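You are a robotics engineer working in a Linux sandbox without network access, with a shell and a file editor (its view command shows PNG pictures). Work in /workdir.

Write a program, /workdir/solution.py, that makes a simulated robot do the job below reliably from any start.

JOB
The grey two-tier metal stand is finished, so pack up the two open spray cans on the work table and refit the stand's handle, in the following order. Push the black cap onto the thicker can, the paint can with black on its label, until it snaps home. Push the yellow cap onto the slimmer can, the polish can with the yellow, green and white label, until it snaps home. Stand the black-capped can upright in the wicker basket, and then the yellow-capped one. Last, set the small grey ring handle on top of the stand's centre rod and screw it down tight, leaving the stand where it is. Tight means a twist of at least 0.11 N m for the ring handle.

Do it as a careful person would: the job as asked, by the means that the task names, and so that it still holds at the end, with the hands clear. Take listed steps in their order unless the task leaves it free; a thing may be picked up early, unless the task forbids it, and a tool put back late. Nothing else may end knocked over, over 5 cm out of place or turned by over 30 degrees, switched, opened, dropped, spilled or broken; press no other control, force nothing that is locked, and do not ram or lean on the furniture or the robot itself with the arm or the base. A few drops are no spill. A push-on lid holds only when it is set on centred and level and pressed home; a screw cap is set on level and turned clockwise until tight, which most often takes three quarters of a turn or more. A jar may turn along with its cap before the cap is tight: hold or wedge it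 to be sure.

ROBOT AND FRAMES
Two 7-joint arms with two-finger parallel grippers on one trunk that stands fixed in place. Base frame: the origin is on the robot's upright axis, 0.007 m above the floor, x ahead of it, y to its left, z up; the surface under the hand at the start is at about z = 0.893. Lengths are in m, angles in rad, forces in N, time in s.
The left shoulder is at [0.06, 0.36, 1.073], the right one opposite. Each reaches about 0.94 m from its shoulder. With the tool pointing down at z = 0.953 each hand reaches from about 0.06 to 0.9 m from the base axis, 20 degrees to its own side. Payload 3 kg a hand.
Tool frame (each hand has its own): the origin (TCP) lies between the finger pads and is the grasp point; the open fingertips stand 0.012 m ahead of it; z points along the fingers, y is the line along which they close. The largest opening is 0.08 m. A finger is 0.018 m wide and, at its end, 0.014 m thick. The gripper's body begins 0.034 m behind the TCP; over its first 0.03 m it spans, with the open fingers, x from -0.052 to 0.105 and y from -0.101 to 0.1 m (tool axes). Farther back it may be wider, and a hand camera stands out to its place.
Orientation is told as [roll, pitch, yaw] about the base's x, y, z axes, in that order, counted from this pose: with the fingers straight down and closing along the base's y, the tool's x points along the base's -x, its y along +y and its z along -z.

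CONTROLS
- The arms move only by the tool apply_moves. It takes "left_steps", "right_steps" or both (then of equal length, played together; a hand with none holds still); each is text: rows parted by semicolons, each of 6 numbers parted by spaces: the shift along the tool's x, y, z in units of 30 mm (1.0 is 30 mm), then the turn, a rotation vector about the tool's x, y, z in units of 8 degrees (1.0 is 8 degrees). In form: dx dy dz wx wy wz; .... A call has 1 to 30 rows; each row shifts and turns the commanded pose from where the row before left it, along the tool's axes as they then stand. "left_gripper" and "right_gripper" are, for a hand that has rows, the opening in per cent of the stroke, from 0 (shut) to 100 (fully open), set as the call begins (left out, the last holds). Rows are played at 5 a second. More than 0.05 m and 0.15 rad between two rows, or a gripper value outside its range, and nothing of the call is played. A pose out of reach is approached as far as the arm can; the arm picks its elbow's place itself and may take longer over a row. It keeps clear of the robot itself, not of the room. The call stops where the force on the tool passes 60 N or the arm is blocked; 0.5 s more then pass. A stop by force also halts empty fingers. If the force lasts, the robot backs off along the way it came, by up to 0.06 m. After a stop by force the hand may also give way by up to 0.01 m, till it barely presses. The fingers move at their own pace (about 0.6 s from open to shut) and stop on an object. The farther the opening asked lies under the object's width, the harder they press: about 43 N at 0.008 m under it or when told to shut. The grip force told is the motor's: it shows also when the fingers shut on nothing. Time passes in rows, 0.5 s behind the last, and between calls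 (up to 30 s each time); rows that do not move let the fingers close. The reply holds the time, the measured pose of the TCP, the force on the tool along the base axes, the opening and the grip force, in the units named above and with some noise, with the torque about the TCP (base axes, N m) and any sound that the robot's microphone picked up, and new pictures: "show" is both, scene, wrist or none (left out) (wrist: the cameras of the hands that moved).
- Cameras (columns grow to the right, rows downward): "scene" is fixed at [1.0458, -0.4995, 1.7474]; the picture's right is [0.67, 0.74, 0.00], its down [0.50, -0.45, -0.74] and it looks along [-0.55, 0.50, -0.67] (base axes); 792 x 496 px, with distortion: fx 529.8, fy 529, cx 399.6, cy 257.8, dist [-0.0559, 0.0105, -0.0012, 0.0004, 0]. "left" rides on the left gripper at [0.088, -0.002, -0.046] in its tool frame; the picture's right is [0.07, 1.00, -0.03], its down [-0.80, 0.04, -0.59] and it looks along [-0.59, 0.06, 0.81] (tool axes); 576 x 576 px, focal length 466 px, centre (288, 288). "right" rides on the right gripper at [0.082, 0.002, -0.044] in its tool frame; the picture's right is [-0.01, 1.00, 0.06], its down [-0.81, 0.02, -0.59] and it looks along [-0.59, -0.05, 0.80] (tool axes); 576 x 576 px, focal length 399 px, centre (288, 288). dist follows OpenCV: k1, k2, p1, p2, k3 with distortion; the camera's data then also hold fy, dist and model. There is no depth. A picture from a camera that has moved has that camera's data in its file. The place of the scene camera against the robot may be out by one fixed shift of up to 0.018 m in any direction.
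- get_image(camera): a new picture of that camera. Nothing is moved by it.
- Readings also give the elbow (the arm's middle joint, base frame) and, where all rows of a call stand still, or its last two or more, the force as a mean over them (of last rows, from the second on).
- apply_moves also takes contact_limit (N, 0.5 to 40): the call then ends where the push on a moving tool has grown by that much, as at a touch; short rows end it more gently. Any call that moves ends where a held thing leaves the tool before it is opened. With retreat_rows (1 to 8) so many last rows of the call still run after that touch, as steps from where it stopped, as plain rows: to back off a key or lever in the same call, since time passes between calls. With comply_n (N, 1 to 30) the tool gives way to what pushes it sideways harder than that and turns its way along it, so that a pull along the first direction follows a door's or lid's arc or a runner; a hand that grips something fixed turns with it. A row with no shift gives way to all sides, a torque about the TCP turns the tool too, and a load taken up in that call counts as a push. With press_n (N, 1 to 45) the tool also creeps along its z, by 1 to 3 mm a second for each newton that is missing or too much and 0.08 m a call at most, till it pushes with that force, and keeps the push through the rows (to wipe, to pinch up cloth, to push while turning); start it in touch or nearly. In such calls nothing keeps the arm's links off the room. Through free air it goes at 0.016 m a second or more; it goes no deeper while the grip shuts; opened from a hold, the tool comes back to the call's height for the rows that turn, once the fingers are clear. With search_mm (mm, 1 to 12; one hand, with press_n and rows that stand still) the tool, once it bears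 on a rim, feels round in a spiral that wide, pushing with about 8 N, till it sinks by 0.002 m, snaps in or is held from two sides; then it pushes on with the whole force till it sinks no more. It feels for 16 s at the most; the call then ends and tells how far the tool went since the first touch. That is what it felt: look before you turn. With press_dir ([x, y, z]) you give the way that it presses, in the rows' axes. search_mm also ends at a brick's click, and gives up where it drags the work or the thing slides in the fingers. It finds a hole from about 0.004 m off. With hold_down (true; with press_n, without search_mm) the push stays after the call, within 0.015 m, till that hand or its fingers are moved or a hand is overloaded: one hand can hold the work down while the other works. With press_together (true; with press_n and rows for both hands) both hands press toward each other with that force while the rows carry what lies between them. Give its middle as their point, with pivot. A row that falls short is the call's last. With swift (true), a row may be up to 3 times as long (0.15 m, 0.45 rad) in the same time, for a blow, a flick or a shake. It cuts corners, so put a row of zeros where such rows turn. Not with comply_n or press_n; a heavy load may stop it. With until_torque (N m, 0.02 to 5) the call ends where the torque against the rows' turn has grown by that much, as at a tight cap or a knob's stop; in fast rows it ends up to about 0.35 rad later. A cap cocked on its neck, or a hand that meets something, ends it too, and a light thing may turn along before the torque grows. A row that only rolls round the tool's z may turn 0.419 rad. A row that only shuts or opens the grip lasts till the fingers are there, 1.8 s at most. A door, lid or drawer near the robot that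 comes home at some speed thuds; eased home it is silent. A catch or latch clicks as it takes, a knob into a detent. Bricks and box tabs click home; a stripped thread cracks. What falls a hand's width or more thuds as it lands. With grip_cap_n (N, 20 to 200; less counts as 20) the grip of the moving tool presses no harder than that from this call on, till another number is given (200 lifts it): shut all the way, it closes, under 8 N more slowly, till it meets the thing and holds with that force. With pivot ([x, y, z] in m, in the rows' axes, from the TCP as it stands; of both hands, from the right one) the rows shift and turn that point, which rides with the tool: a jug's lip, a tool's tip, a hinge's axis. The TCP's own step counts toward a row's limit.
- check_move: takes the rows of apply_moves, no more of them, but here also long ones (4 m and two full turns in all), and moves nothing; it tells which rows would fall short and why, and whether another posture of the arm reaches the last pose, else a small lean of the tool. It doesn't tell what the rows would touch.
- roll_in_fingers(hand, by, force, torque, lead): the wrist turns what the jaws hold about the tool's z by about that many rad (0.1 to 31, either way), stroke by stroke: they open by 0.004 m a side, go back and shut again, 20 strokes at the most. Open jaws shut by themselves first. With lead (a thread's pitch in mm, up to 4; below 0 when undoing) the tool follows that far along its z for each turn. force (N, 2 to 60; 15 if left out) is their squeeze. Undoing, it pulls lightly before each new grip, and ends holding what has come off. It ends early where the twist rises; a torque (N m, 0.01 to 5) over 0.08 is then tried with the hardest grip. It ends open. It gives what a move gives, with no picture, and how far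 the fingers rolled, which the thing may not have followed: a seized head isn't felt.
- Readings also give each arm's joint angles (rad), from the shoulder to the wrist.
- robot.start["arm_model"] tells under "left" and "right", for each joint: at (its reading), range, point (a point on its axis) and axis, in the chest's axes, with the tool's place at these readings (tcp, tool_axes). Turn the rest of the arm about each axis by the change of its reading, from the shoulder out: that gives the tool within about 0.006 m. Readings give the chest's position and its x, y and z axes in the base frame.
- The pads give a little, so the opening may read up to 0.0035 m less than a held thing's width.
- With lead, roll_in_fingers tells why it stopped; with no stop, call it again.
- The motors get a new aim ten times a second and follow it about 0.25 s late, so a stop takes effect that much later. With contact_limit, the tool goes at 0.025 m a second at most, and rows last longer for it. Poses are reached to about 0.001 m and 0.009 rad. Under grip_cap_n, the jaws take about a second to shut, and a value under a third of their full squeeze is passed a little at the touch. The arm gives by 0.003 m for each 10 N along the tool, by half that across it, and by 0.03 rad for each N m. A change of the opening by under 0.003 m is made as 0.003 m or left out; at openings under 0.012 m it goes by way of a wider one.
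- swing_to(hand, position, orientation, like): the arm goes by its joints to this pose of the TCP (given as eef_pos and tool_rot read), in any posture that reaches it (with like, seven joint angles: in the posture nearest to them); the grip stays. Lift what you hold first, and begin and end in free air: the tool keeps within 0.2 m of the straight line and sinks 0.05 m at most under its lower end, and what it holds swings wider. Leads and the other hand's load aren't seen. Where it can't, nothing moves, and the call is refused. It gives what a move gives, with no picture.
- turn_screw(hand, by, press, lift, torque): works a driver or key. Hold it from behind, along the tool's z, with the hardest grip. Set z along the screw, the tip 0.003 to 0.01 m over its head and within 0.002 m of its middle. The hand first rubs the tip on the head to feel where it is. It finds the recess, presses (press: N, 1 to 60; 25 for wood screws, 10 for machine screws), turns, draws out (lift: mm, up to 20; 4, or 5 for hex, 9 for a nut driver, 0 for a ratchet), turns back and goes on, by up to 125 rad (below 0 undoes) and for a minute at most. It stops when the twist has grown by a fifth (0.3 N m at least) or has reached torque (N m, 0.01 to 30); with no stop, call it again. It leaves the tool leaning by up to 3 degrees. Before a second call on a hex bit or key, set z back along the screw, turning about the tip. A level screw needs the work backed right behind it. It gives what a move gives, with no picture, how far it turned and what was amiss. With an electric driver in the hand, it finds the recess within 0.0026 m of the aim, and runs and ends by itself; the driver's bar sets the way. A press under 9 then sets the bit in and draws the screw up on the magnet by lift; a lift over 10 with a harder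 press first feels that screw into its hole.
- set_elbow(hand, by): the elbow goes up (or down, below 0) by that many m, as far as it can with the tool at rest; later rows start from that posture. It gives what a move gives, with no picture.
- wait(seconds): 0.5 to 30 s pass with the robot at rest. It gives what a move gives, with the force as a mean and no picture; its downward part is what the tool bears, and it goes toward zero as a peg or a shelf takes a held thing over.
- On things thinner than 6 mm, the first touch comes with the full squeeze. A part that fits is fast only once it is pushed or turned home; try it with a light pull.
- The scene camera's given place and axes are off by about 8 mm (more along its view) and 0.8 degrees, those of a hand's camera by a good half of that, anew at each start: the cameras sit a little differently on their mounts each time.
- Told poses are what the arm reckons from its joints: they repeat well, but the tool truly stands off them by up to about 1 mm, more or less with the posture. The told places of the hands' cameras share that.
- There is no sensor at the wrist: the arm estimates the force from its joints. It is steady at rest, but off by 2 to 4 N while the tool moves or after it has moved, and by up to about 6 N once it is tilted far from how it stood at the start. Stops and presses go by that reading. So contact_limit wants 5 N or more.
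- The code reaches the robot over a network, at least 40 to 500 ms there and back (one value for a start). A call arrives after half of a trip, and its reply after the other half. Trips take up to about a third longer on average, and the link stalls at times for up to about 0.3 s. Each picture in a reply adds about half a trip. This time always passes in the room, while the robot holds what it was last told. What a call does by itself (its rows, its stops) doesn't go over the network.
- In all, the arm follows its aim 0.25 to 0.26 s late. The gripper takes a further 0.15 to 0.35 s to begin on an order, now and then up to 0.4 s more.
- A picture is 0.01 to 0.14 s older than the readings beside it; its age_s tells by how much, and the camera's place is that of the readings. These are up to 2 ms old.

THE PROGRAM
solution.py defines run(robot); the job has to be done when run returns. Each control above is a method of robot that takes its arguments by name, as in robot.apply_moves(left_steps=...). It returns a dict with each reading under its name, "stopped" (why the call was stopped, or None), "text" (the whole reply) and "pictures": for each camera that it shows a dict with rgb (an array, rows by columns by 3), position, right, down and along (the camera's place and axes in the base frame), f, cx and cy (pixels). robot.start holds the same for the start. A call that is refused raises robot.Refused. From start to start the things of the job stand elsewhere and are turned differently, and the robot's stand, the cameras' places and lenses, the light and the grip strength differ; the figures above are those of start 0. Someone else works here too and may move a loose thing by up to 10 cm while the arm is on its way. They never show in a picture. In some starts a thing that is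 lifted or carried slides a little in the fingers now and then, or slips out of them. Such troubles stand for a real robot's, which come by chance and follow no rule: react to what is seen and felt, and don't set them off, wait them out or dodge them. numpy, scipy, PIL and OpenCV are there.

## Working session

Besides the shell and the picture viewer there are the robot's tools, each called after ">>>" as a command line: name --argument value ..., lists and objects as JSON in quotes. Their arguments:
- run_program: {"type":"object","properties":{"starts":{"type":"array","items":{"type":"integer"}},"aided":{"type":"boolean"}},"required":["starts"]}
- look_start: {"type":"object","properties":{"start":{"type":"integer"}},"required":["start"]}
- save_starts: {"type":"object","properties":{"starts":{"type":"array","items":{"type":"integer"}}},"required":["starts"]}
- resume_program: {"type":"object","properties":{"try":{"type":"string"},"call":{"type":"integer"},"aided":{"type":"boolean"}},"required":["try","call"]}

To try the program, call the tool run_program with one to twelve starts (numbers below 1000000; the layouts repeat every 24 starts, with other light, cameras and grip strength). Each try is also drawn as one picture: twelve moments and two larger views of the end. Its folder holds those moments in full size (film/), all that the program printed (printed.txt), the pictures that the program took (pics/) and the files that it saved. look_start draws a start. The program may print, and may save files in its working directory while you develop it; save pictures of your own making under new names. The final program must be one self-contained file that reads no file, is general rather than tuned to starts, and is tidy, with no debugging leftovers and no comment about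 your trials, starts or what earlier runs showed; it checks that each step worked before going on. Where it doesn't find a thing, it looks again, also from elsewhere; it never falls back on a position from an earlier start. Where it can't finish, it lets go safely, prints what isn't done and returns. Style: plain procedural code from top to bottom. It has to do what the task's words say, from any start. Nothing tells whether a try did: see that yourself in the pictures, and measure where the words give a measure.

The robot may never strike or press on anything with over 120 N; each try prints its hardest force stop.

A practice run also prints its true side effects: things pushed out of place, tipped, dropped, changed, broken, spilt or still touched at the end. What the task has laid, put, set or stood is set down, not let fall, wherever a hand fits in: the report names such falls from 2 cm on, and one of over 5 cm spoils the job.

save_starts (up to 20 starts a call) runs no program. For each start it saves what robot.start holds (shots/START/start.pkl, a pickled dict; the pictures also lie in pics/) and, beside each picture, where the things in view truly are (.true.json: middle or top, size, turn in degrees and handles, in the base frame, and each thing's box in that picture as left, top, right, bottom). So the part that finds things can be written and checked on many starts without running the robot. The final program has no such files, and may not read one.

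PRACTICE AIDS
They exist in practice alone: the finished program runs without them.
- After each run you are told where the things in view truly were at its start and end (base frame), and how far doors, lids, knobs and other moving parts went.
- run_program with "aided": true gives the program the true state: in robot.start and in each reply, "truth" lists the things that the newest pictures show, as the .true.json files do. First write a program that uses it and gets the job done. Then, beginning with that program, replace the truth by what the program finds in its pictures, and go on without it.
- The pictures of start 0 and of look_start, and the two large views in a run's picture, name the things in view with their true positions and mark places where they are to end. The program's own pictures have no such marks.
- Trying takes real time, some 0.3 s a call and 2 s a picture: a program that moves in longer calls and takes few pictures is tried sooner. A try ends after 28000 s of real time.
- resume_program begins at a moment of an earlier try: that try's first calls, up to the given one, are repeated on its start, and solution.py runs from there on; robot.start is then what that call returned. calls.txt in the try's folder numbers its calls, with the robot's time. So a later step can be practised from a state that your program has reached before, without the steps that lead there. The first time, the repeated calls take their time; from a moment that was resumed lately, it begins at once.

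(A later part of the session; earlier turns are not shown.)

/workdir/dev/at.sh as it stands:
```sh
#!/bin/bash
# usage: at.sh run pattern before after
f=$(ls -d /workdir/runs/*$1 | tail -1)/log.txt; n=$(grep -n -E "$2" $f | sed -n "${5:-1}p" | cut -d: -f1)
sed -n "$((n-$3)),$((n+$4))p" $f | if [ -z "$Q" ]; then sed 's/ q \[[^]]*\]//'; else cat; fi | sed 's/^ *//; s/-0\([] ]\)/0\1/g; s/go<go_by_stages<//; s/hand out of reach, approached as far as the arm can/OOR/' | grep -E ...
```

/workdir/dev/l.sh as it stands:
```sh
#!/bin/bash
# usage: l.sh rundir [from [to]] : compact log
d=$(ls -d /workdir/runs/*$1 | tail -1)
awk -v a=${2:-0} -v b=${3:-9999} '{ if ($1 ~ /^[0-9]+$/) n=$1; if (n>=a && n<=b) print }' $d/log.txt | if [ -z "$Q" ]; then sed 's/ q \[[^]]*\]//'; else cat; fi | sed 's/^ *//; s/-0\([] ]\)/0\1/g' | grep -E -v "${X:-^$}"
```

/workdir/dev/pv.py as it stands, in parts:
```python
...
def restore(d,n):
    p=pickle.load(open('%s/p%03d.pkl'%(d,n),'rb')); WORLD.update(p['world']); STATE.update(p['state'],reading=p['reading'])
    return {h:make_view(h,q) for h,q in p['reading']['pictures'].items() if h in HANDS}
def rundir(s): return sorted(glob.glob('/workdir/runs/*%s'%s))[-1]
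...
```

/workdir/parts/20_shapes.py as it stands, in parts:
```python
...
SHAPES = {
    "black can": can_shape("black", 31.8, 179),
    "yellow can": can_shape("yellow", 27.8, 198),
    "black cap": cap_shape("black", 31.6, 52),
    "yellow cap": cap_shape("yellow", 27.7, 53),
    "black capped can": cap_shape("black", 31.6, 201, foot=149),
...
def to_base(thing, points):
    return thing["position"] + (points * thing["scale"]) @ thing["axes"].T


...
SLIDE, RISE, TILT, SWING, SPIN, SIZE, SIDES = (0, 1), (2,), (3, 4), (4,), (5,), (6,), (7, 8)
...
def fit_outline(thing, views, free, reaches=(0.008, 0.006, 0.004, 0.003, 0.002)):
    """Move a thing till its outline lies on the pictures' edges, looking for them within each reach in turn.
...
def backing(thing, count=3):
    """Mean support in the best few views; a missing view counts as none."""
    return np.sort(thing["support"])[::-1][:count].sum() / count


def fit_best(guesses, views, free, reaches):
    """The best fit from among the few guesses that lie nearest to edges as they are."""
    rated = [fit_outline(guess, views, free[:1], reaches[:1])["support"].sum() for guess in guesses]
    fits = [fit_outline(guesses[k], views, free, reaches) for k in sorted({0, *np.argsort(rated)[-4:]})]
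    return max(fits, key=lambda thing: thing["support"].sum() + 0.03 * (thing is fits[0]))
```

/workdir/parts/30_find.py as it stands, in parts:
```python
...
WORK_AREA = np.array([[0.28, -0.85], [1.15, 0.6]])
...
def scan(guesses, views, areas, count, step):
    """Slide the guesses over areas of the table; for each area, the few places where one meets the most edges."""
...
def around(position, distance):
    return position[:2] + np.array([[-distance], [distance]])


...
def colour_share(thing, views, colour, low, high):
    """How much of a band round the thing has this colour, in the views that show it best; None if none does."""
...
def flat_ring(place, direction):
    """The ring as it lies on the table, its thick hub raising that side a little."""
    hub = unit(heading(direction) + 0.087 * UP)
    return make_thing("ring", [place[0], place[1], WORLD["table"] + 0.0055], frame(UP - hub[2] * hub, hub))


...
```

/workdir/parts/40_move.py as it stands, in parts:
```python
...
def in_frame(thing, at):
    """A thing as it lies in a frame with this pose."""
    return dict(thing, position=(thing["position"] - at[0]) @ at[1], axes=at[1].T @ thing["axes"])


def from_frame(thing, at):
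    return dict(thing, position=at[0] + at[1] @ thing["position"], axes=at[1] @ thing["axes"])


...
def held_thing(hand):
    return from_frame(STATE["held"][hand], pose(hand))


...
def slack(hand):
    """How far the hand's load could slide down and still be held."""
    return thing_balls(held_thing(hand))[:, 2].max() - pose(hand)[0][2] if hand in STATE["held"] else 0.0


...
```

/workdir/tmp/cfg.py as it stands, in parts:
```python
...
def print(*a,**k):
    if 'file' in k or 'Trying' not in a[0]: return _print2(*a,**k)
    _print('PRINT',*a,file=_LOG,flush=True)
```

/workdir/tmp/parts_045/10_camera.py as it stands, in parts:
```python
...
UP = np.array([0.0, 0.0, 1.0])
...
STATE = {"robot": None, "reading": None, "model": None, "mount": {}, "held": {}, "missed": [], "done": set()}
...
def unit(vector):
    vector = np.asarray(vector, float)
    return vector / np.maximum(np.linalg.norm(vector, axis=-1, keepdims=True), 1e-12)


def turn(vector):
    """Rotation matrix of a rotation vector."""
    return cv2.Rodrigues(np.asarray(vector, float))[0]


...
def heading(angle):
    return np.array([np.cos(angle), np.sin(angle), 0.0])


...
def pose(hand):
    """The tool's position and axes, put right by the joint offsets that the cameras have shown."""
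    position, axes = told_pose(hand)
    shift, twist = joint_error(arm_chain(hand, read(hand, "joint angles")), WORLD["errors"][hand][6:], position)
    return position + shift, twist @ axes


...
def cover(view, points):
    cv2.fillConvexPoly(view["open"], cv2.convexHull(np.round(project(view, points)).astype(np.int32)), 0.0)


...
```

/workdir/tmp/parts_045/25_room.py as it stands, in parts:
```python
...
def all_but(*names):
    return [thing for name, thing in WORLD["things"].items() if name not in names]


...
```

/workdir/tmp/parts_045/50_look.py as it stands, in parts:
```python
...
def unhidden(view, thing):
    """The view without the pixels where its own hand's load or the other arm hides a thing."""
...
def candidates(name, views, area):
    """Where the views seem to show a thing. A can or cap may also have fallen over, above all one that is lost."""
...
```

View /workdir/runs/049_start122/film.png

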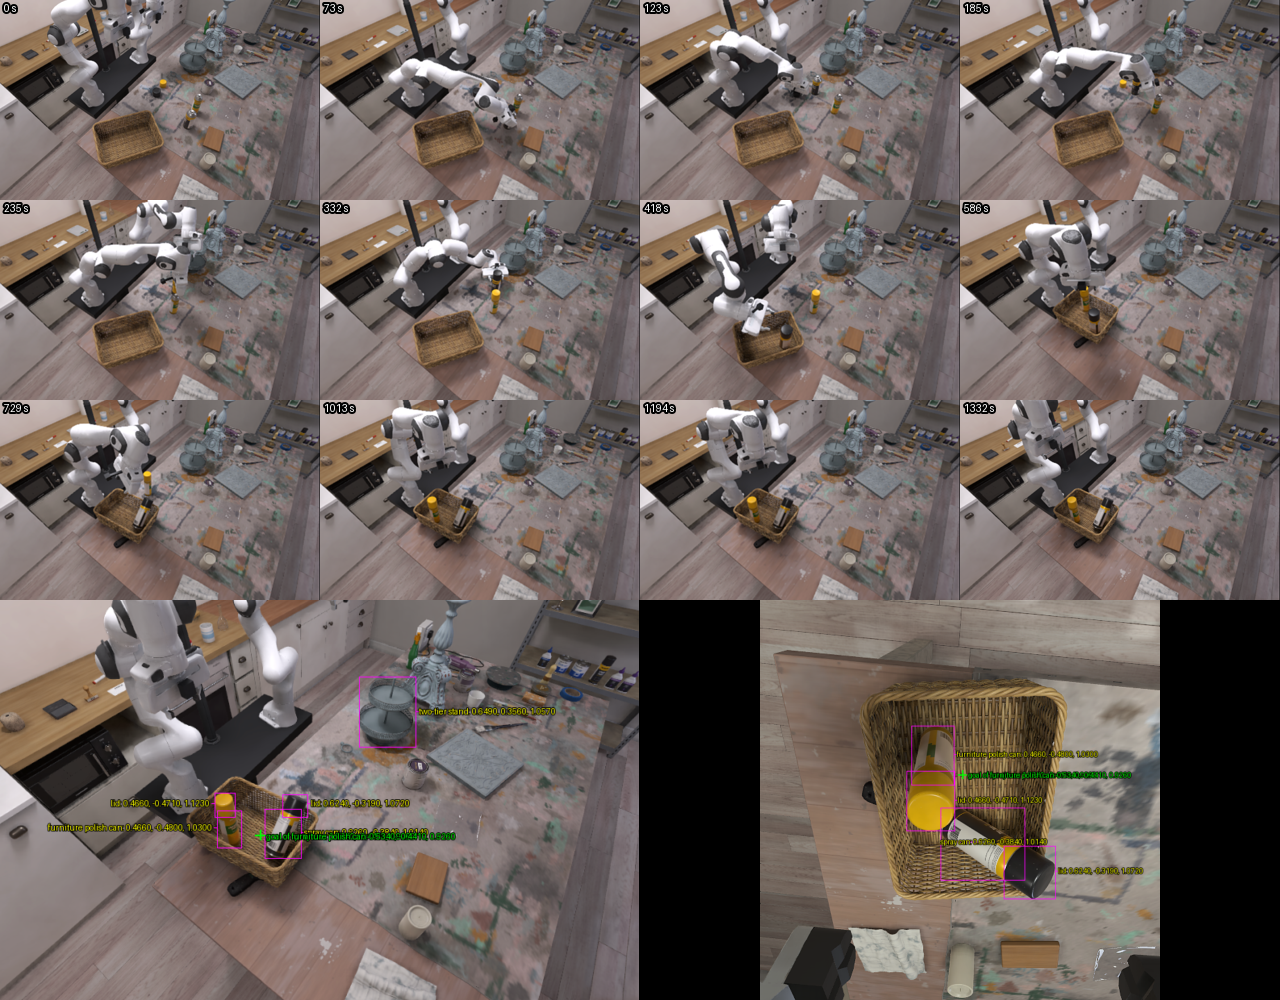

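```bash
cd /workdir/dev && python3 pv.py 049_start122 2 0.9 187; cd ..; dev/l.sh 049_start122 182 196 | cut -c1-170
```

```text
182 t492 go<take<take r [751 -184 1073] [0 72 -123] F [0 1 -1] Tz0.15 w57.5
route:  (3.2s)
184 t501 go<go_by_stages<travel r [624 -581 1190] [-11 65 -106] F [2 1 -6] Tz0.32 w56.3
186 t506 go<go_by_stages<travel l [445 -264 1350] [-7 -33 -52] F [1 1 1] Tz-0.08 w80.0
187 t507 look<watch<set_in_basket r [624 -581 1190] [-12 65 -106] F [2 1 -5] Tz0.24 w56.3
measure_load: [-142.6 0.0 52.3] sup 0 | yellow capped can [610 -592 1040] m-1.00 s1.006  
188 t510 touch_down<set_in_basket<pack_can r [625 -581 1164] [-12 65 -106] F [1 2 -5] Tz0.19 w56.3 STOP 4 (right hand): touch
189 t512 check_load<touch_down<set_in_basket r [624 -581 1164] [-12 65 -106] F [1 2 -5] Tz0.20 w56.3
190 t513 touch_down<set_in_basket<pack_can r [625 -580 1164] [-12 64 -106] F [1 1 -5] Tz0.15 w56.3 STOP 2 (right hand): touch
191 t514 check_load<touch_down<set_in_basket r [625 -580 1164] [-12 64 -106] F [1 1 -5] Tz0.15 w56.3
192 t515 touch_down<set_in_basket<pack_can r [624 -581 1164] [-12 65 -106] F [0 2 -5] Tz0.12 w56.3 STOP 1 (right hand): touch
193 t516 check_load<touch_down<set_in_basket r [624 -580 1164] [-12 65 -106] F [0 1 -6] Tz0.11 w56.3
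194 t518 rise<set_in_basket<pack_can r [625 -581 1264] [-12 65 -106] F [1 1 -7] Tz-0.07 w56.3
PRINT Trying again, since the yellow capped can did not come to stand on the basket's floor.
196 t524 go<go_by_stages<travel r [476 -328 1140] [5 72 -116] F [4 -4 15] Tz0.16 w56.3
```

View /workdir/tmp/a.png

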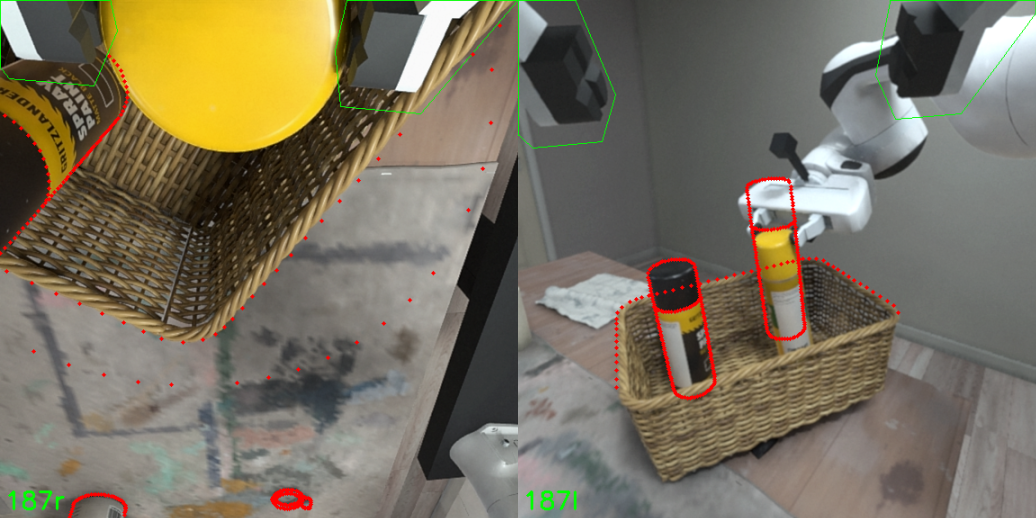

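```bash
cd /workdir/dev && sed -n '/^def outline/,$p' ../parts/20_shapes.py; cat > t_sl.py <<'E'
from pv import *
V=restore(rundir('049_start122'),187); hand='right'
for vs in ([V['left']],[V['left'],V['right']]):
    views=[in_frame(unhidden(v,held_thing(hand)),pose(hand)) for v in vs]
    held,down=STATE['held'][hand],unit(-UP@pose(hand)[1]*[1,0,1]); R=(0.007,0.005,0.004,0.004)
    st=fit_outline(held,views,SLIDE+RISE,R); print('stayed',st['position'],st['support'],colour_share(st,views,*SHAPES[held['name']]['colour']),slack(hand))
    mv=fit_best([from_frame(held,(down*s,turn([0,w,0]))) for s in np.arange(0,slack(hand),0.003) for w in sorted(np.linspace(-.24,.24,15),key=abs)],views,SLIDE+RISE+SWING,R)
    print('moved',mv['position'],mv['support'],colour_share(mv,views,*SHAPES[held['name']]['colour']),backing(mv,1))
E
python3 t_sl.py
```

```text
def outline(thing, view):
    """The part of the outline that lies in the picture, and its share of the whole."""
    points, pixels, normals = whole_outline(thing, view)
    seen = sample(view["open"], pixels) > 0.99
    return points[seen], pixels[seen], normals[seen], seen.mean()


def edge_strength(edge):
    return np.clip(edge / 0.04 - 0.4, 0, 1)


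def nearest_edges(view, weights, pixels, normals, reach):
    """For each outline point, how many pixels off along its normal the best edge lies, and its strength."""
    steps = np.arange(-np.ceil(reach) - 2, np.ceil(reach) + 2.1, 0.5)
    line = pixels[:, None] + steps[:, None] * normals[:, None]
    sideways = 1.5 * normals[:, None, ::-1] * [1, -1]
    one, middle, other = (sample(view["tones"], line + k * sideways) * weights for k in (-1, 0, 1))
    across = np.linalg.norm(np.gradient((one + middle + other) / 3, 0.5, axis=1), axis=2)
    inside = sum(sample(view["open"], line + k * sideways) for k in (-1, 1)) > 1.99
    edge = (across - np.linalg.norm(one - other, axis=2) / 3) * ndimage.minimum_filter1d(inside, 7, axis=1)
    edge = ndimage.gaussian_filter1d(edge, 1.0, axis=1)
    peaks = (edge >= np.roll(edge, 1, axis=1)) & (edge >= np.roll(edge, -1, axis=1)) & (np.abs(steps) <= reach)
    worth = peaks * np.clip(edge, 0, 0.15) * np.exp(-(steps / reach) ** 2)
    rows, best = np.arange(len(pixels)), np.clip(worth.argmax(axis=1), 1, len(steps) - 2)
    low, top, high = (edge[rows, best + k] for k in (-1, 0, 1))
    fine = np.clip(0.25 * (high - low) / np.maximum(2 * top - low - high, 1e-6), -0.25, 0.25)
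    return steps[best] + fine, edge_strength(top * peaks[rows, best])


# The entries of a change (see changed) that a fit may vary.
SLIDE, RISE, TILT, SWING, SPIN, SIZE, SIDES = (0, 1), (2,), (3, 4), (4,), (5,), (6,), (7, 8)


def changed(thing, change):
    """The thing shifted (0-2), turned about the base's axes (3-5), scaled (6) and stretched sideways (7, 8)."""
    return dict(thing, position=thing["position"] + change[:3], axes=turn(change[3:6]) @ thing["axes"],
                scale=thing["scale"] * (1 + change[6]) * (1 + np.append(change[7:], 0)))


def fit_outline(thing, views, free, reaches=(0.008, 0.006, 0.004, 0.003, 0.002)):
    """Move a thing till its outline lies on the pictures' edges, looking for them within each reach in turn.

    The result's "support" holds, for each view that shows it, the share of its outline that found an edge.
    """
    nudges = np.eye(9)[list(free)] * [1, 1, 1, 20, 20, 20, 10, 10, 10] * 0.001
    for reach in reaches:
        slopes, gaps, weights, support = [], [], [], []
        for view in views:
            points, pixels, normals, share = outline(thing, view)
            if share < 0.25:
                continue
            fineness = view["f"] / max(np.linalg.norm(to_base(thing, points.mean(axis=0)) - view["position"]), 0.05)
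            gap, strength = nearest_edges(view, tone_weights(thing), pixels, normals, max(2.0, reach * fineness))
            close = max(0.9, 0.4 * reaches[-1] * fineness)
            support.append(np.mean(strength * (np.abs(gap) < 1.3 * close)))
            slopes.append(np.column_stack([np.sum((project(view, to_base(changed(thing, nudge), points)) - pixels)
                                                  * normals, axis=1) for nudge in nudges]) / close)
            gaps.append(gap / close)
            weights.append(strength)
        if not support:
            return dict(thing, support=np.zeros(0))
        slope, gap, weight = np.vstack(slopes), np.concatenate(gaps), np.concatenate(weights)
        step = np.zeros(len(nudges))
        for width in (8.0, 4.0, 2.0, 1.0, 0.7, 0.7):
            trust = slope.T * weight / (1 + ((gap - slope @ step) / width) ** 2)
            step = np.linalg.solve(trust @ slope + 0.2 * np.eye(len(step)), trust @ gap)
        thing = dict(changed(thing, step @ nudges), support=np.array(support))
    return thing


def backing(thing, count=3):
    """Mean support in the best few views; a missing view counts as none."""
    return np.sort(thing["support"])[::-1][:count].sum() / count


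def fit_best(guesses, views, free, reaches):
    """The best fit from among the few guesses that lie nearest to edges as they are."""
    rated = [fit_outline(guess, views, free[:1], reaches[:1])["support"].sum() for guess in guesses]
    fits = [fit_outline(guesses[k], views, free, reaches) for k in sorted({0, *np.argsort(rated)[-4:]})]
    return max(fits, key=lambda thing: thing["support"].sum() + 0.03 * (thing is fits[0]))


stayed [-0.1438 -0.0025  0.0501] [0.4556] 0.0 0.07241499377608895
moved [-0.1678 -0.002   0.0461] [0.556] 0.24 0.55603975
stayed [-0.1426 -0.0039  0.0515] [0.4493 0.4897] 0.0 0.07241499377608895
moved [-0.2004 -0.0007  0.0952] [0.4407 1.    ] 0.9259259259259259 1.0
```

```bash
cd /workdir && X='look<measure|route:' dev/at.sh 049_start167 "did not reach its place" 22 22; echo; X='route:' dev/at.sh 049_start167 "ring slipped" 14 2 3; echo; dev/at.sh 049_start134 "ring slipped" 16 2 2
```

```text
212 t539 raise_elbow<travel<point_camera r [599 -488 1340] [9 6 -74] F [-2 1 -1] Tz0.00 w80.0 right OOR: row 1
214 t546 travel r [646 -495 1311] [-17 -3 57] F [-1 1 -2] Tz0.10 w80.0
215 t552 travel r [680 -500 1291] [2 28 147] F [-1 0 -2] Tz0.09 w80.0
216 t554 travel r [686 -500 1288] [13 28 167] F [-1 1 -2] Tz0.14 w80.0
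218 t556 raise_elbow<travel<point_camera r [686 -500 1288] [13 28 167] F [1 2 -3] Tz-0.02 w80.0 right OOR: row 1
220 t561 travel r [657 -609 1296] [-11 16 95] F [-1 1 -2] Tz0.08 w80.0
222 t563 raise_elbow<travel<point_camera r [657 -609 1296] [-11 16 95] F [-2 0 -2] Tz0.13 w80.0 right OOR: row 1
224 t568 travel r [563 -580 1343] [-5 2 8] F [-2 1 0] Tz0.06 w80.0
remember: basket [674 -566 926] m1.00 s0.960  
remember: black capped can [707 -454 920] m0.84 s1.033  
take yellow capped can r c2.1 t-70 r c2.1 t-70
227 t593 travel r [667 59 1075] [0 70 -60] F [-3 -1 3] Tz-0.44 w80.0
228 t594 look<take<take r [667 59 1075] [0 70 -60] F [-3 -1 3] Tz-0.44 w80.0
remember: yellow capped can [625 134 905] m0.89 s0.981  
229 t595 go<take<take r [663 73 1070] [0 70 -58] F [-3 -1 2] Tz-0.47 w80.0
230 t598 take<take<set_in_basket r [635 119 1050] [0 70 -58] F [-3 -2 2] Tz-0.55 w80.0 right OOR: row 7 (row 7: joint 1 at its end (1 is at the shoulder); short by 0.004 m and 0.0 rad)
231 t599 set_fingers<take<take r [635 119 1049] [0 70 -58] F [-3 -2 2] Tz-0.53 w55.2
232 t600 go<take<take r [633 122 1049] [0 70 -58] F [-3 -2 2] Tz-0.58 w55.2 right OOR: row 2 (row 2: joint 1 at its end (1 is at the shoulder); short by 0.005 m and 0.0 rad)
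PRINT Trying again, since the right hand did not reach its place.
233 t602 rise<put_aside<clear_hands r [635 120 1075] [0 70 -59] F [-2 0 -2] Tz-0.53 w55.2
234 t603 raise_elbow<travel<hover r [635 120 1074] [0 70 -59] F [-2 -1 -3] Tz-0.55 w55.2 right OOR: row 1
236 t605 travel r [605 96 1074] [0 70 -90] F [-3 1 -4] Tz-0.65 w55.2
237 t606 touch_down<set_down<put_aside r [607 94 1058] [0 70 -90] F [-3 -1 -2] Tz-0.60 w55.2
238 t608 touch_down<set_down<put_aside r [607 93 1050] [0 70 -90] F [-3 -1 -2] Tz-0.59 w55.2 STOP 7 (right hand): touch
239 t609 check_load<touch_down<set_down r [607 93 1050] [0 70 -90] F [-3 0 -2] Tz-0.61 w55.2
240 t610 touch_down<set_down<put_aside r [607 94 1050] [0 70 -90] F [-3 -1 -2] Tz-0.68 w55.2 STOP 3 (right hand): touch
241 t612 check_load<touch_down<set_down r [607 94 1050] [0 70 -90] F [-4 -1 0] Tz-0.75 w55.2
remember: yellow capped can [606 100 909] m-1.00 s0.981  
242 t613 set_fingers<let_go<set_down r [607 94 1050] [0 70 -90] F [-4 -1 1] Tz-0.74 w80.0
243 t615 let_go<set_down<put_aside r [607 75 1056] [0 70 -90] F [-4 0 2] Tz-0.63 w80.0
244 t617 let_go<set_down<put_aside r [607 19 1076] [0 70 -90] F [-2 0 1] Tz-0.59 w80.0
remember: yellow capped can [606 100 905] m-1.00 s0.981  
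245 t618 look<set_down<put_aside r [607 19 1076] [0 70 -90] F [-2 0 0] Tz-0.61 w80.0
remember: yellow capped can [607 112 905] m0.89 s0.981  
246 t620 raise_elbow<travel<point_camera r [607 19 1077] [0 70 -90] F [-3 0 1] Tz-0.66 w80.0
248 t624 travel r [611 -460 1325] [-4 1 -51] F [-2 1 -1] Tz0.01 w80.0
250 t626 raise_elbow<travel<point_camera r [611 -460 1325] [-4 1 -51] F [-2 0 0] Tz0.16 w80.0 right OOR: row 1
252 t633 travel r [662 -478 1299] [-10 20 110] F [-1 1 -1] Tz0.08 w80.0
253 t638 travel r [678 -484 1291] [13 27 167] F [0 2 -2] Tz-0.02 w80.0

371 t888 travel l [340 414 1407] [0 0 0] F [1 0 -2] Tz0.16 w40.0
372 t890 set_fingers<take<take r [339 -414 1406] [0 0 0] F [0 0 0] Tz0.09 w80.0
373 t891 raise_elbow<travel<take r [339 -414 1406] [0 0 0] F [-1 1 0] Tz0.08 w80.0 right OOR: row 1
375 t895 travel r [556 -62 1003] [0 0 78] F [-1 0 0] Tz0.03 w80.0
376 t896 look<take<take r [556 -62 1003] [0 0 78] F [-1 0 -1] Tz0.06 w80.0
remember: ring [562 -22 911] m0.90 s1.000  
377 t898 go<take<take r [555 -59 990] [0 0 78] F [-2 0 0] Tz0.10 w35.6
378 t901 take<take<set_ring_on r [555 -59 918] [0 0 78] F [-1 -1 2] Tz0.10 w35.6
379 t903 set_fingers<take<take r [555 -59 919] [0 0 78] F [-1 -1 2] Tz0.09 w14.4
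380 t904 go<take<take r [551 -61 934] [0 0 78] F [-1 0 -1] Tz-0.02 w14.4
381 t906 raise_elbow<travel<hand_over r [551 -61 933] [0 0 78] F [-2 0 -1] Tz0.03 w14.4 right OOR: row 1
383 t908 travel r [550 -50 1106] [0 -45 90] F [-3 -1 0] Tz-0.42 w0.0 heard: thud STOP 11 (right hand): the held thing left the tool
384 t910 check_load<go<go_by_stages r [550 -50 1106] [0 -45 90] F [-3 -1 0] Tz-0.46 w0.0
385 t911 set_fingers<check_load<go r [550 -50 1106] [0 -45 90] F [-3 0 0] Tz-0.46 w36.0
PRINT Trying again, since the ring slipped out of the fingers.
386 t913 rise<look_round<known r [550 -50 1236] [0 -45 90] F [-3 0 0] Tz-0.49 w36.0
388 t920 travel r [356 12 1305] [2 -3 -18] F [-1 0 -1] Tz0.02 w36.0

219 t520 travel l [550 9 1146] [50 0 180] F [0 0 0] Tz-0.04 w40.0
220 t521 look<hand_over<set_ring_on l [550 10 1146] [50 0 180] F [0 0 0] Tz-0.09 w40.0
221 t522 go<hand_over<set_ring_on l [551 -32 1188] [50 0 -180] F [1 0 -1] Tz-0.07 w40.0
222 t523 look<hand_over<set_ring_on l [551 -33 1188] [50 0 -180] F [0 0 -1] Tz-0.09 w40.0
measure_ring: [-34.8 0.0 7.5] sup [0.63 0.61] | ring [550 -120 1116] m-1.00 s1.000  (1.8s)
223 t526 go<hand_over<set_ring_on l [550 -74 1156] [50 0 180] F [2 0 0] Tz-0.22 w40.0
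224 t528 go<hand_over<set_ring_on l [550 -105 1130] [50 0 -180] F [1 0 -2] Tz-0.14 w40.0
225 t530 set_fingers<hand_over<set_ring_on l [550 -105 1129] [50 0 -180] F [1 0 -2] Tz-0.05 w5.6
226 t531 set_fingers<let_go<hand_over r [550 -150 1098] [0 -45 90] F [-3 1 2] Tz-0.33 w35.7
227 t533 let_go<hand_over<set_ring_on r [550 -165 1112] [0 -45 90] F [-2 0 1] Tz-0.20 w35.7
228 t534 let_go<hand_over<set_ring_on r [549 -221 1169] [0 -45 90] F [-2 1 1] Tz-0.10 w35.7
229 t535 look<hand_over<set_ring_on r [549 -220 1168] [0 -45 90] F [-2 0 2] Tz-0.10 w35.7
measure_ring: [-0.3 -0.0 17.3] sup [0.68 0.74] | ring [550 -118 1118] m-1.00 s1.000  
231 t543 travel l [593 85 1270] [19 -24 -130] F [0 0 0] Tz-0.14 w5.6
232 t548 travel l [643 298 1289] [0 0 -42] F [-1 1 0] Tz-0.05 w0.0
233 t550 set_fingers<check_load<go l [643 298 1289] [0 0 -42] F [-1 0 -1] Tz-0.02 w40.0 heard: thud
PRINT Trying again, since the ring slipped out of the fingers.
234 t551 rise<look_round<known r [549 -221 1228] [0 -45 90] F [-3 1 1] Tz-0.18 w35.7
236 t557 travel r [339 -415 1396] [0 0 0] F [-2 -1 2] Tz0.04 w35.7
```

View /workdir/runs/049_start167/film.png

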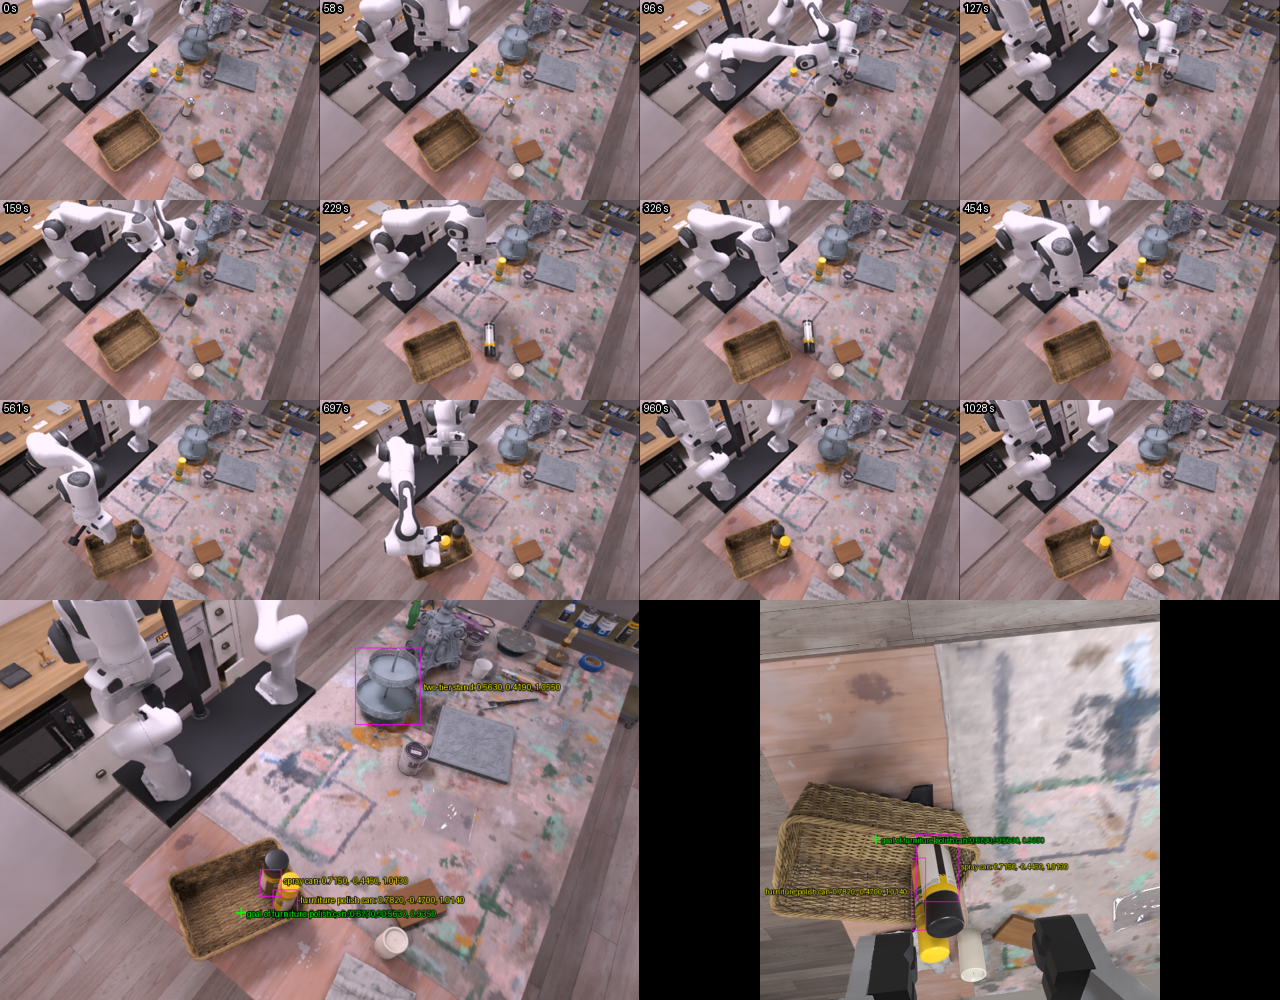

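```bash
cd /workdir && grep -E "PRINT|remember: (basket|ring)|left the tool|take " runs/049_start167/log.txt | sed 's/ q \[[^]]*\]//; s/^ *//' | grep -v "take<take" | cut -c1-170; echo; grep -h -E "thud" runs/0[34][0-9]*/log.txt | grep -c . ; for r in 033 034 035 036 037 038 039 040 041 042 045 047 049; do echo $r $(ls -d runs/$r* | wc -l) $(cat runs/$r*/printed.txt | grep -o "the [a-z ]* slipped" | sort | uniq -c | sed 's/the //; s/slipped//' | tr -s ' \n' ' '); done
```

```text
remember: basket [673 -494 921] m1.00 s0.957  
remember: ring [441 214 911] m0.92 s1.000  
take black cap r c0.9 t-30 r c0.9 t-30
take yellow cap l c0.3 t-0 l c0.3 t-0
remember: basket [673 -493 921] m1.00 s0.956  
take black capped can r c3.3 t-80 r c3.3 t-80
85 t221 go<go_by_stages<travel r [771 -257 1268] [1 79 -104] F [-4 -0 1] Tz-0.78 w0.0 heard: thud, thud STOP 11 (right hand): the held thing left the tool
PRINT Trying again, since the black capped can slipped out of the fingers.
take black capped can r c3.2 t-30 r c3.2 t-33
105 t279 go<go_by_stages<travel r [729 -170 960] [1 30 136] F [-1 -0 -3] Tz0.08 w0.0 STOP 5 (right hand): the held thing left the tool
PRINT Trying again, since the black capped can slipped out of the fingers.
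take black capped can r c2.8 t-8 r c3.0 t8
take black capped can r c1.0 t14 r c1.0 t-0
143 t366 go<go_by_stages<travel r [702 -117 1032] [7 36 144] F [-0 1 -2] Tz0.00 w0.0 heard: thud STOP 12 (right hand): the held thing left the tool
PRINT Trying again, since the black capped can slipped out of the fingers.
take black capped can r c0.9 t11 r c1.0 t-6
remember: basket [673 -563 920] m1.00 s0.979  
take black capped can r c3.5 t-80 r c3.5 t-80
remember: basket [674 -566 926] m1.00 s0.960  
take yellow capped can r c2.1 t-70 r c2.1 t-70
PRINT Trying again, since the right hand did not reach its place.
remember: basket [674 -566 925] m1.00 s0.968  
take yellow capped can r c2.1 t-70 r c2.2 t-70
remember: basket [674 -565 924] m0.94 s0.978  
take ring r c1.1 t0
remember: ring [440 215 911] m0.91 s1.000  
309 t770 go<go_by_stages<travel r [514 17 1064] [18 -30 56] F [-2 1 -1] Tz-0.34 w0.0 heard: thud STOP 23 (right hand): the held thing left the tool
PRINT Trying again, since the ring slipped out of the fingers.
remember: ring [642 51 911] m0.76 s1.000  
take ring r c0.2 t0
remember: ring [642 51 911] m0.80 s1.000  
353 t860 go<go_by_stages<travel l [524 142 1253] [-3 -15 -79] F [1 1 -0] Tz0.07 w0.0 heard: thud STOP 10 (left hand): the held thing left the tool
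PRINT Trying again, since the ring slipped out of the fingers.
remember: ring [562 -23 911] m0.87 s1.000  
take ring r c0.4 t0
373 t891 raise_elbow<travel<take r [339 -414 1406] [0 0 0] F [-1 1 0] Tz0.08 w80.0 right hand out of reach, approached as far as the arm can: row 1
remember: ring [562 -22 911] m0.90 s1.000  
383 t908 go<go_by_stages<travel r [550 -50 1106] [-0 -45 90] F [-3 -1 -0] Tz-0.42 w0.0 heard: thud STOP 11 (right hand): the held thing left the tool
PRINT Trying again, since the ring slipped out of the fingers.
PRINT Giving up, since the ring was not found.
PRINT Not done: set the ring handle on the stand's rod.
PRINT Not done: screw the ring handle down tight.

96
033 8 1 black can 1 black cap 4 black capped can 2 yellow capped can
034 8 9 black cap 7 black capped can 8 yellow cap 3 yellow capped can
035 8
036 12 1 black cap 1 black capped can 4 ring 1 yellow cap 2 yellow capped can
037 12 1 black cap 5 black capped can 1 ring
038 1
039 1
040 12 7 black cap 1 black capped can 2 ring 1 yellow capped can
041 12 1 black can 1 black cap 3 ring
042 12 1 black can 2 black cap 1 ring 1 yellow capped can
045 12 1 black can 3 black capped can 6 ring 3 yellow capped can
047 12 2 black capped can 1 ring 1 yellow capped can
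049 12 1 black can 1 black cap 6 black capped can 6 ring 1 yellow capped can
```

```bash
cd /workdir && cp -r parts tmp/parts_049 && cat > solution.py <<'E'
import numpy as np
def run(robot):
    r=robot.apply_moves(right_steps="0 0 0 0 0 0", left_steps="0 0 0 0 0 0", show="both")
    for t in r['truth']:
        print(t['name'], t.get('centre'), t.get('tilt'))
E
grep -E " look<" runs/049_start167/log.txt | tail -21 | awk '{printf "%s ", $1}'; cd dev; python3 pv.py 049_start167 6 0.42 $(grep -E " look<" ../runs/049_start167/log.txt | tail -21 | awk '{printf "%s ", $1}')
```

```text
376 389 393 396 399 402 405 411 414 417 420 423 426 429 432 437 440 443 446 449 452 
```

>>> resume_program --try "049_start167" --call 385 --aided true

```text
start 167: the program ran to its end; ended at 912 s after 1 calls; force stops 0; side effects: wicker basket was pushed out of place; picture: runs/050_start167/film.png
truly, at the start (base frame, m): spray can middle [0.833, -0.074, 0.997], turned 140.0 degrees; furniture polish can middle [0.624, 0.134, 1.002], turned 23.0 degrees; wicker basket top [0.672, -0.492, 0.93], turned 77.0 degrees; two-tier stand middle [0.563, 0.419, 1.055], turned 97.0 degrees; white paint lid middle [0.808, 0.234, 1.002], turned 85.0 degrees
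truly, at the end (base frame, m): spray can middle [0.715, -0.445, 1.013], turned 75.0 degrees; furniture polish can middle [0.782, -0.47, 1.014], turned -53.0 degrees; wicker basket top [0.673, -0.563, 0.935], turned 65.0 degrees; two-tier stand middle [0.563, 0.419, 1.055], turned 97.0 degrees; white paint lid middle [0.808, 0.234, 1.002], turned 85.0 degrees; ring handle middle [0.637, 0.299, 0.911], turned -35.0 degrees; white paint tin middle [0.808, 0.234, 0.952], turned 85.0 degrees; lid middle [0.723, -0.437, 1.098], turned 158.0 degrees
spray can [0.715, -0.445, 1.013] 8
furniture polish can [0.782, -0.47, 1.014] 8
wicker basket None None
two-tier stand [0.563, 0.419, 1.055] 0
white paint lid [0.808, 0.234, 1.002] 0
ring handle [0.637, 0.299, 0.911] 95
white paint tin [0.808, 0.234, 0.952] 0
lid [0.723, -0.437, 1.098] 8
```

View /workdir/tmp/a.png

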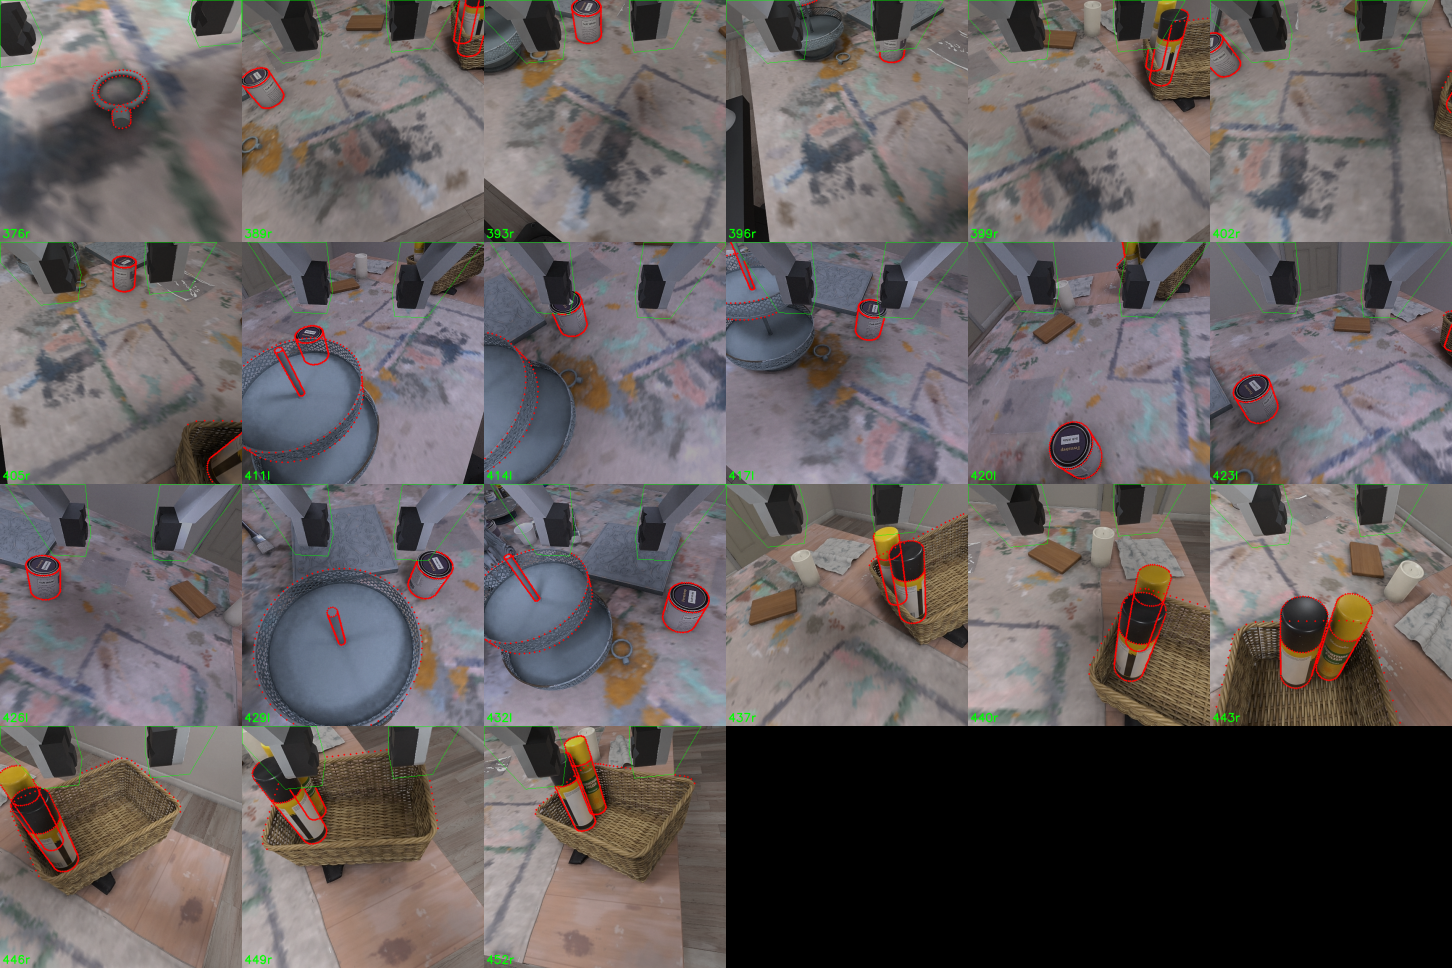

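```bash
cd /workdir/dev && cat > t_r.py <<'E'
from pv import *
d=rundir('049_start167'); calls=[389,393,396,399,402,405,411,414,417,420,423,426,429,432,437,440,443,446,449,452]
V={n:list(restore(d,n).values())[0] for n in calls}
true=np.array([0.637,0.299,0.911])
def show(ns,area):
    t=time.time(); C=candidates('ring',[V[n] for n in ns],area)
    print(ns if len(ns)<8 else 'all','%.0fs'%(time.time()-t))
    for c in C[:3]: print('   %.2f'%c['merit'],np.round(c['position'][:2],3),np.round(c['support'],2))
show([411,414,417],around(np.array([0.62,0.2]),0.28)); show([429,432],around(np.array([0.7,0.4]),0.28)); show(calls,WORK_AREA); show(calls[:9],around(np.array([0.62,0.2]),0.28))
show([411,414,417],around(true,0.03)); show([429,432],around(true,0.03));show(calls,around(true,0.03))
E
python3 t_r.py; sed -n '/^def make_view/,/^def table/p' ../parts/10_camera.py | head -70
```

```text
[411, 414, 417] 2s
   0.32 [0.559 0.247] [0.24 0.25 0.38]
   0.29 [0.567 0.168] [0.34 0.21 0.24]
   0.29 [ 0.76  -0.014] [0.33 0.25]
[429, 432] 2s
   0.48 [0.898 0.176] [0.48 0.22]
   0.35 [0.89  0.225] [0.29 0.35]
   0.30 [0.559 0.246] [0.3  0.23]
all 12s
   0.34 [ 1.138 -0.673] [0.38 0.35 0.3  0.22 0.17 0.04 0.15]
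   0.33 [ 0.588 -0.463] [0.28 0.25 0.24 0.14 0.22 0.21 0.18 0.28 0.42]
   0.33 [ 1.097 -0.678] [0.35 0.32 0.31 0.25 0.27 0.26]
all 7s
   0.33 [0.557 0.244] [0.3  0.31 0.38 0.24 0.18 0.27]
   0.29 [0.565 0.159] [0.3  0.28 0.28 0.19 0.24 0.29 0.14 0.11 0.27]
   0.26 [ 0.759 -0.02 ] [0.3  0.21 0.19 0.24 0.17 0.23 0.24 0.23]
[411, 414, 417] 1s
   0.76 [0.64  0.304] [0.   0.65 0.88]
   0.31 [0.6   0.277] [0.07 0.38 0.24]
[429, 432] 1s
   0.90 [0.641 0.304] [0.04 0.9 ]
   0.34 [0.602 0.278] [0.15 0.34]
   0.31 [0.655 0.258] [0.31 0.23]
all 3s
   0.89 [0.641 0.303] [0.86 0.89 0.88 0.   0.66 0.91 0.83 0.04 0.88]
   0.30 [0.601 0.278] [0.22 0.26 0.26 0.04 0.31 0.3  0.15 0.3 ]
def make_view(hand, picture):
    """A hand camera's picture with the images that the finders work on."""
    return place_camera({
        "hand": hand, "rgb": picture["rgb"], "tones": tones_of(hand, picture["rgb"]), "f": picture["f"],
        "centre": np.array([picture["cx"], picture["cy"]]) - 0.5, "tool": told_pose(hand),
        "opening": read(hand, "width"), "chain": arm_chain(hand, read(hand, "joint angles")),
        "told": (np.array(picture["position"]), np.column_stack([picture[k] for k in ("right", "down", "along")]))})


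def true_camera(view, errors):
    """The camera's pose, given the shift and turn on its mount and the offsets of the arm's joints."""
    position, axes = view["told"]
    shift, twist = joint_error(view["chain"], errors[6:], position)
    return position + axes @ errors[:3] + shift, twist @ axes @ turn(errors[3:6])


def place_camera(view):
    """Set the view's camera pose, and its mask "open" of the pixels that the fingers don't cover."""
    view["position"], view["axes"] = true_camera(view, WORLD["errors"][view["hand"]])
    view["open"] = np.ones(view["rgb"].shape[:2], np.float32)
    for side in (-1, 1):
        finger = [(x, side * (view["opening"] / 2 + y), z) for x in (-0.011, 0.011)
                  for y, z in ((-0.001, 0.014), (0.017, 0.014), (-0.001, -0.03), (0.03, -0.03))]
        cover(view, view["tool"][0] + np.array(finger) @ view["tool"][1].T)
    return view


def cover(view, points):
    cv2.fillConvexPoly(view["open"], cv2.convexHull(np.round(project(view, points)).astype(np.int32)), 0.0)


def project(view, points):
    local = (points - view["position"]) @ view["axes"]
    pixels = view["f"] * local[..., :2] / np.maximum(local[..., 2:], 1e-4) + view["centre"]
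    return np.clip(pixels, -5000, 5000)


def sample(image, pixels):
    """Image values at pixel positions of any shape; zero outside the picture."""
    grid = pixels.reshape(-1, pixels.shape[-2] if pixels.ndim > 1 else 1, 2).astype(np.float32)
    return cv2.remap(image, grid, None, cv2.INTER_LINEAR).reshape(pixels.shape[:-1] + image.shape[2:])


def level_grid(low, high, step, z):
    x, y = np.meshgrid(np.arange(low[0], high[0], step), np.arange(low[1], high[1], step))
    return np.dstack([x, y, np.full_like(x, z)])


def table_texture(view, grid):
```

```bash
cd /workdir/dev && cat > t_r2.py <<'E'
from pv import *
d=rundir('049_start167'); calls=[389,393,396,411,414,417,429,432]
V={n:list(restore(d,n).values())[0] for n in calls}
true=np.array([0.641,0.303,0.911])
def hide(view):
    view=dict(view,open=view['open'].copy())
    for th in all_but('ring','basket'):
        for r,b,t in np.array(SHAPES[th['name']]['solid'])/1000:
            cover(view,to_base(th,np.array([heading(a)*r+UP*z for a in np.arange(0,6.2,0.26) for z in (b,t)])))
    return view
for ns,c in (([411,414,417],(0.62,0.2)),([429,432],(0.7,0.4)),([389,393,396],(0.62,0.2))):
  for H in (0,1):
    vs=[hide(V[n]) if H else V[n] for n in ns]
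    for sub in [vs]+[[v] for v in vs]:
        R=scan([flat_ring((0,0),0)],sub,[around(np.array(c),0.28)],60,0.004)
        print([k for k,r in enumerate(R) if np.linalg.norm(r['position']-true)<0.012],end=' ')
    print(ns,H)
E
python3 t_r2.py
```

```text
[18] [] [7] [4] [411, 414, 417] 0
[11] [] [6] [4] [411, 414, 417] 1
[17] [] [2] [429, 432] 0
[8] [] [0] [429, 432] 1
[17] [8] [] [8] [389, 393, 396] 0
[17] [8] [] [7] [389, 393, 396] 1
```

```bash
cd /workdir/dev && cat >> t_r2.py <<'E'
print()
for step in (0.003,0.002,0.0015):
 for ns,c in (([411,414,417],(0.62,0.2)),([429,432],(0.7,0.4)),([389,393,396],(0.62,0.2))):
  for H in (0,1):
    vs=[hide(V[n]) if H else V[n] for n in ns]; t=time.time()
    R=scan([flat_ring((0,0),0)],vs,[around(np.array(c),0.28)],60,step)
    print([k for k,r in enumerate(R) if np.linalg.norm(r['position']-true)<0.012],'%.1fs'%(time.time()-t),end=' ')
 print(step)
E
python3 t_r2.py | tail -3
```

```text
[7] 0.6s [5] 0.5s [7] 0.4s [3] 0.3s [5] 0.5s [5] 0.5s 0.003
[6] 1.0s [5] 0.8s [7] 0.7s [2] 0.5s [6] 0.9s [6] 0.9s 0.002
[6] 1.8s [5] 1.4s [8] 1.1s [3] 0.8s [5] 1.6s [5] 1.4s 0.0015
```

```bash
cd /workdir/dev && cat drops.py | head -30; python3 drops.py 2>&1 | tail -70 | cut -c1-170
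```

```text
import sys,glob,re,numpy as np
for f in sorted(sum([glob.glob('/workdir/runs/%s*/log.txt'%a) for a in sys.argv[1:]],[])):
    L=open(f).read().split('\n'); out=[]
    for k,l in enumerate(L):
        m=re.search('since the (.*) slipped',l)
        if not m: continue
        name=m.group(1); p=[re.search(r' [lr] \[(-?\d+) (-?\d+) (\d+)\]',x) for x in L[k-3:k]]; p=np.array([q for q in p if q][-1].groups(),float)
        inj=any('DROP' in x for x in L[k-4:k])
        r=next((x for x in L[k+1:] if 'remember: '+name.split()[0] in x or 'Giving' in x),'')
        q=re.search(r'remember: (.*) \[(-?\d+) (-?\d+) (\d+)\] m(\S+).*tilt (\S+)',r)
        out.append('%s%s(%d,%d)h%d'%('' if inj else '*',name[0]+name[-3:].upper() if 'capped' in name else name[0]+name[-3:],p[0]/10,p[1]/10,(p[2]-900)/10)+(' d%.0f m%s t%s'%(np.linalg.norm(np.array(q.groups()[1:3],float)-p[:2])/10,q.group(5)[1:],re.sub(r'\.\d','',q.group(6))) if q else ' LOST'))
    if out: print(f.split('/')[-2].replace('_start','.'),' | '.join(out))
```

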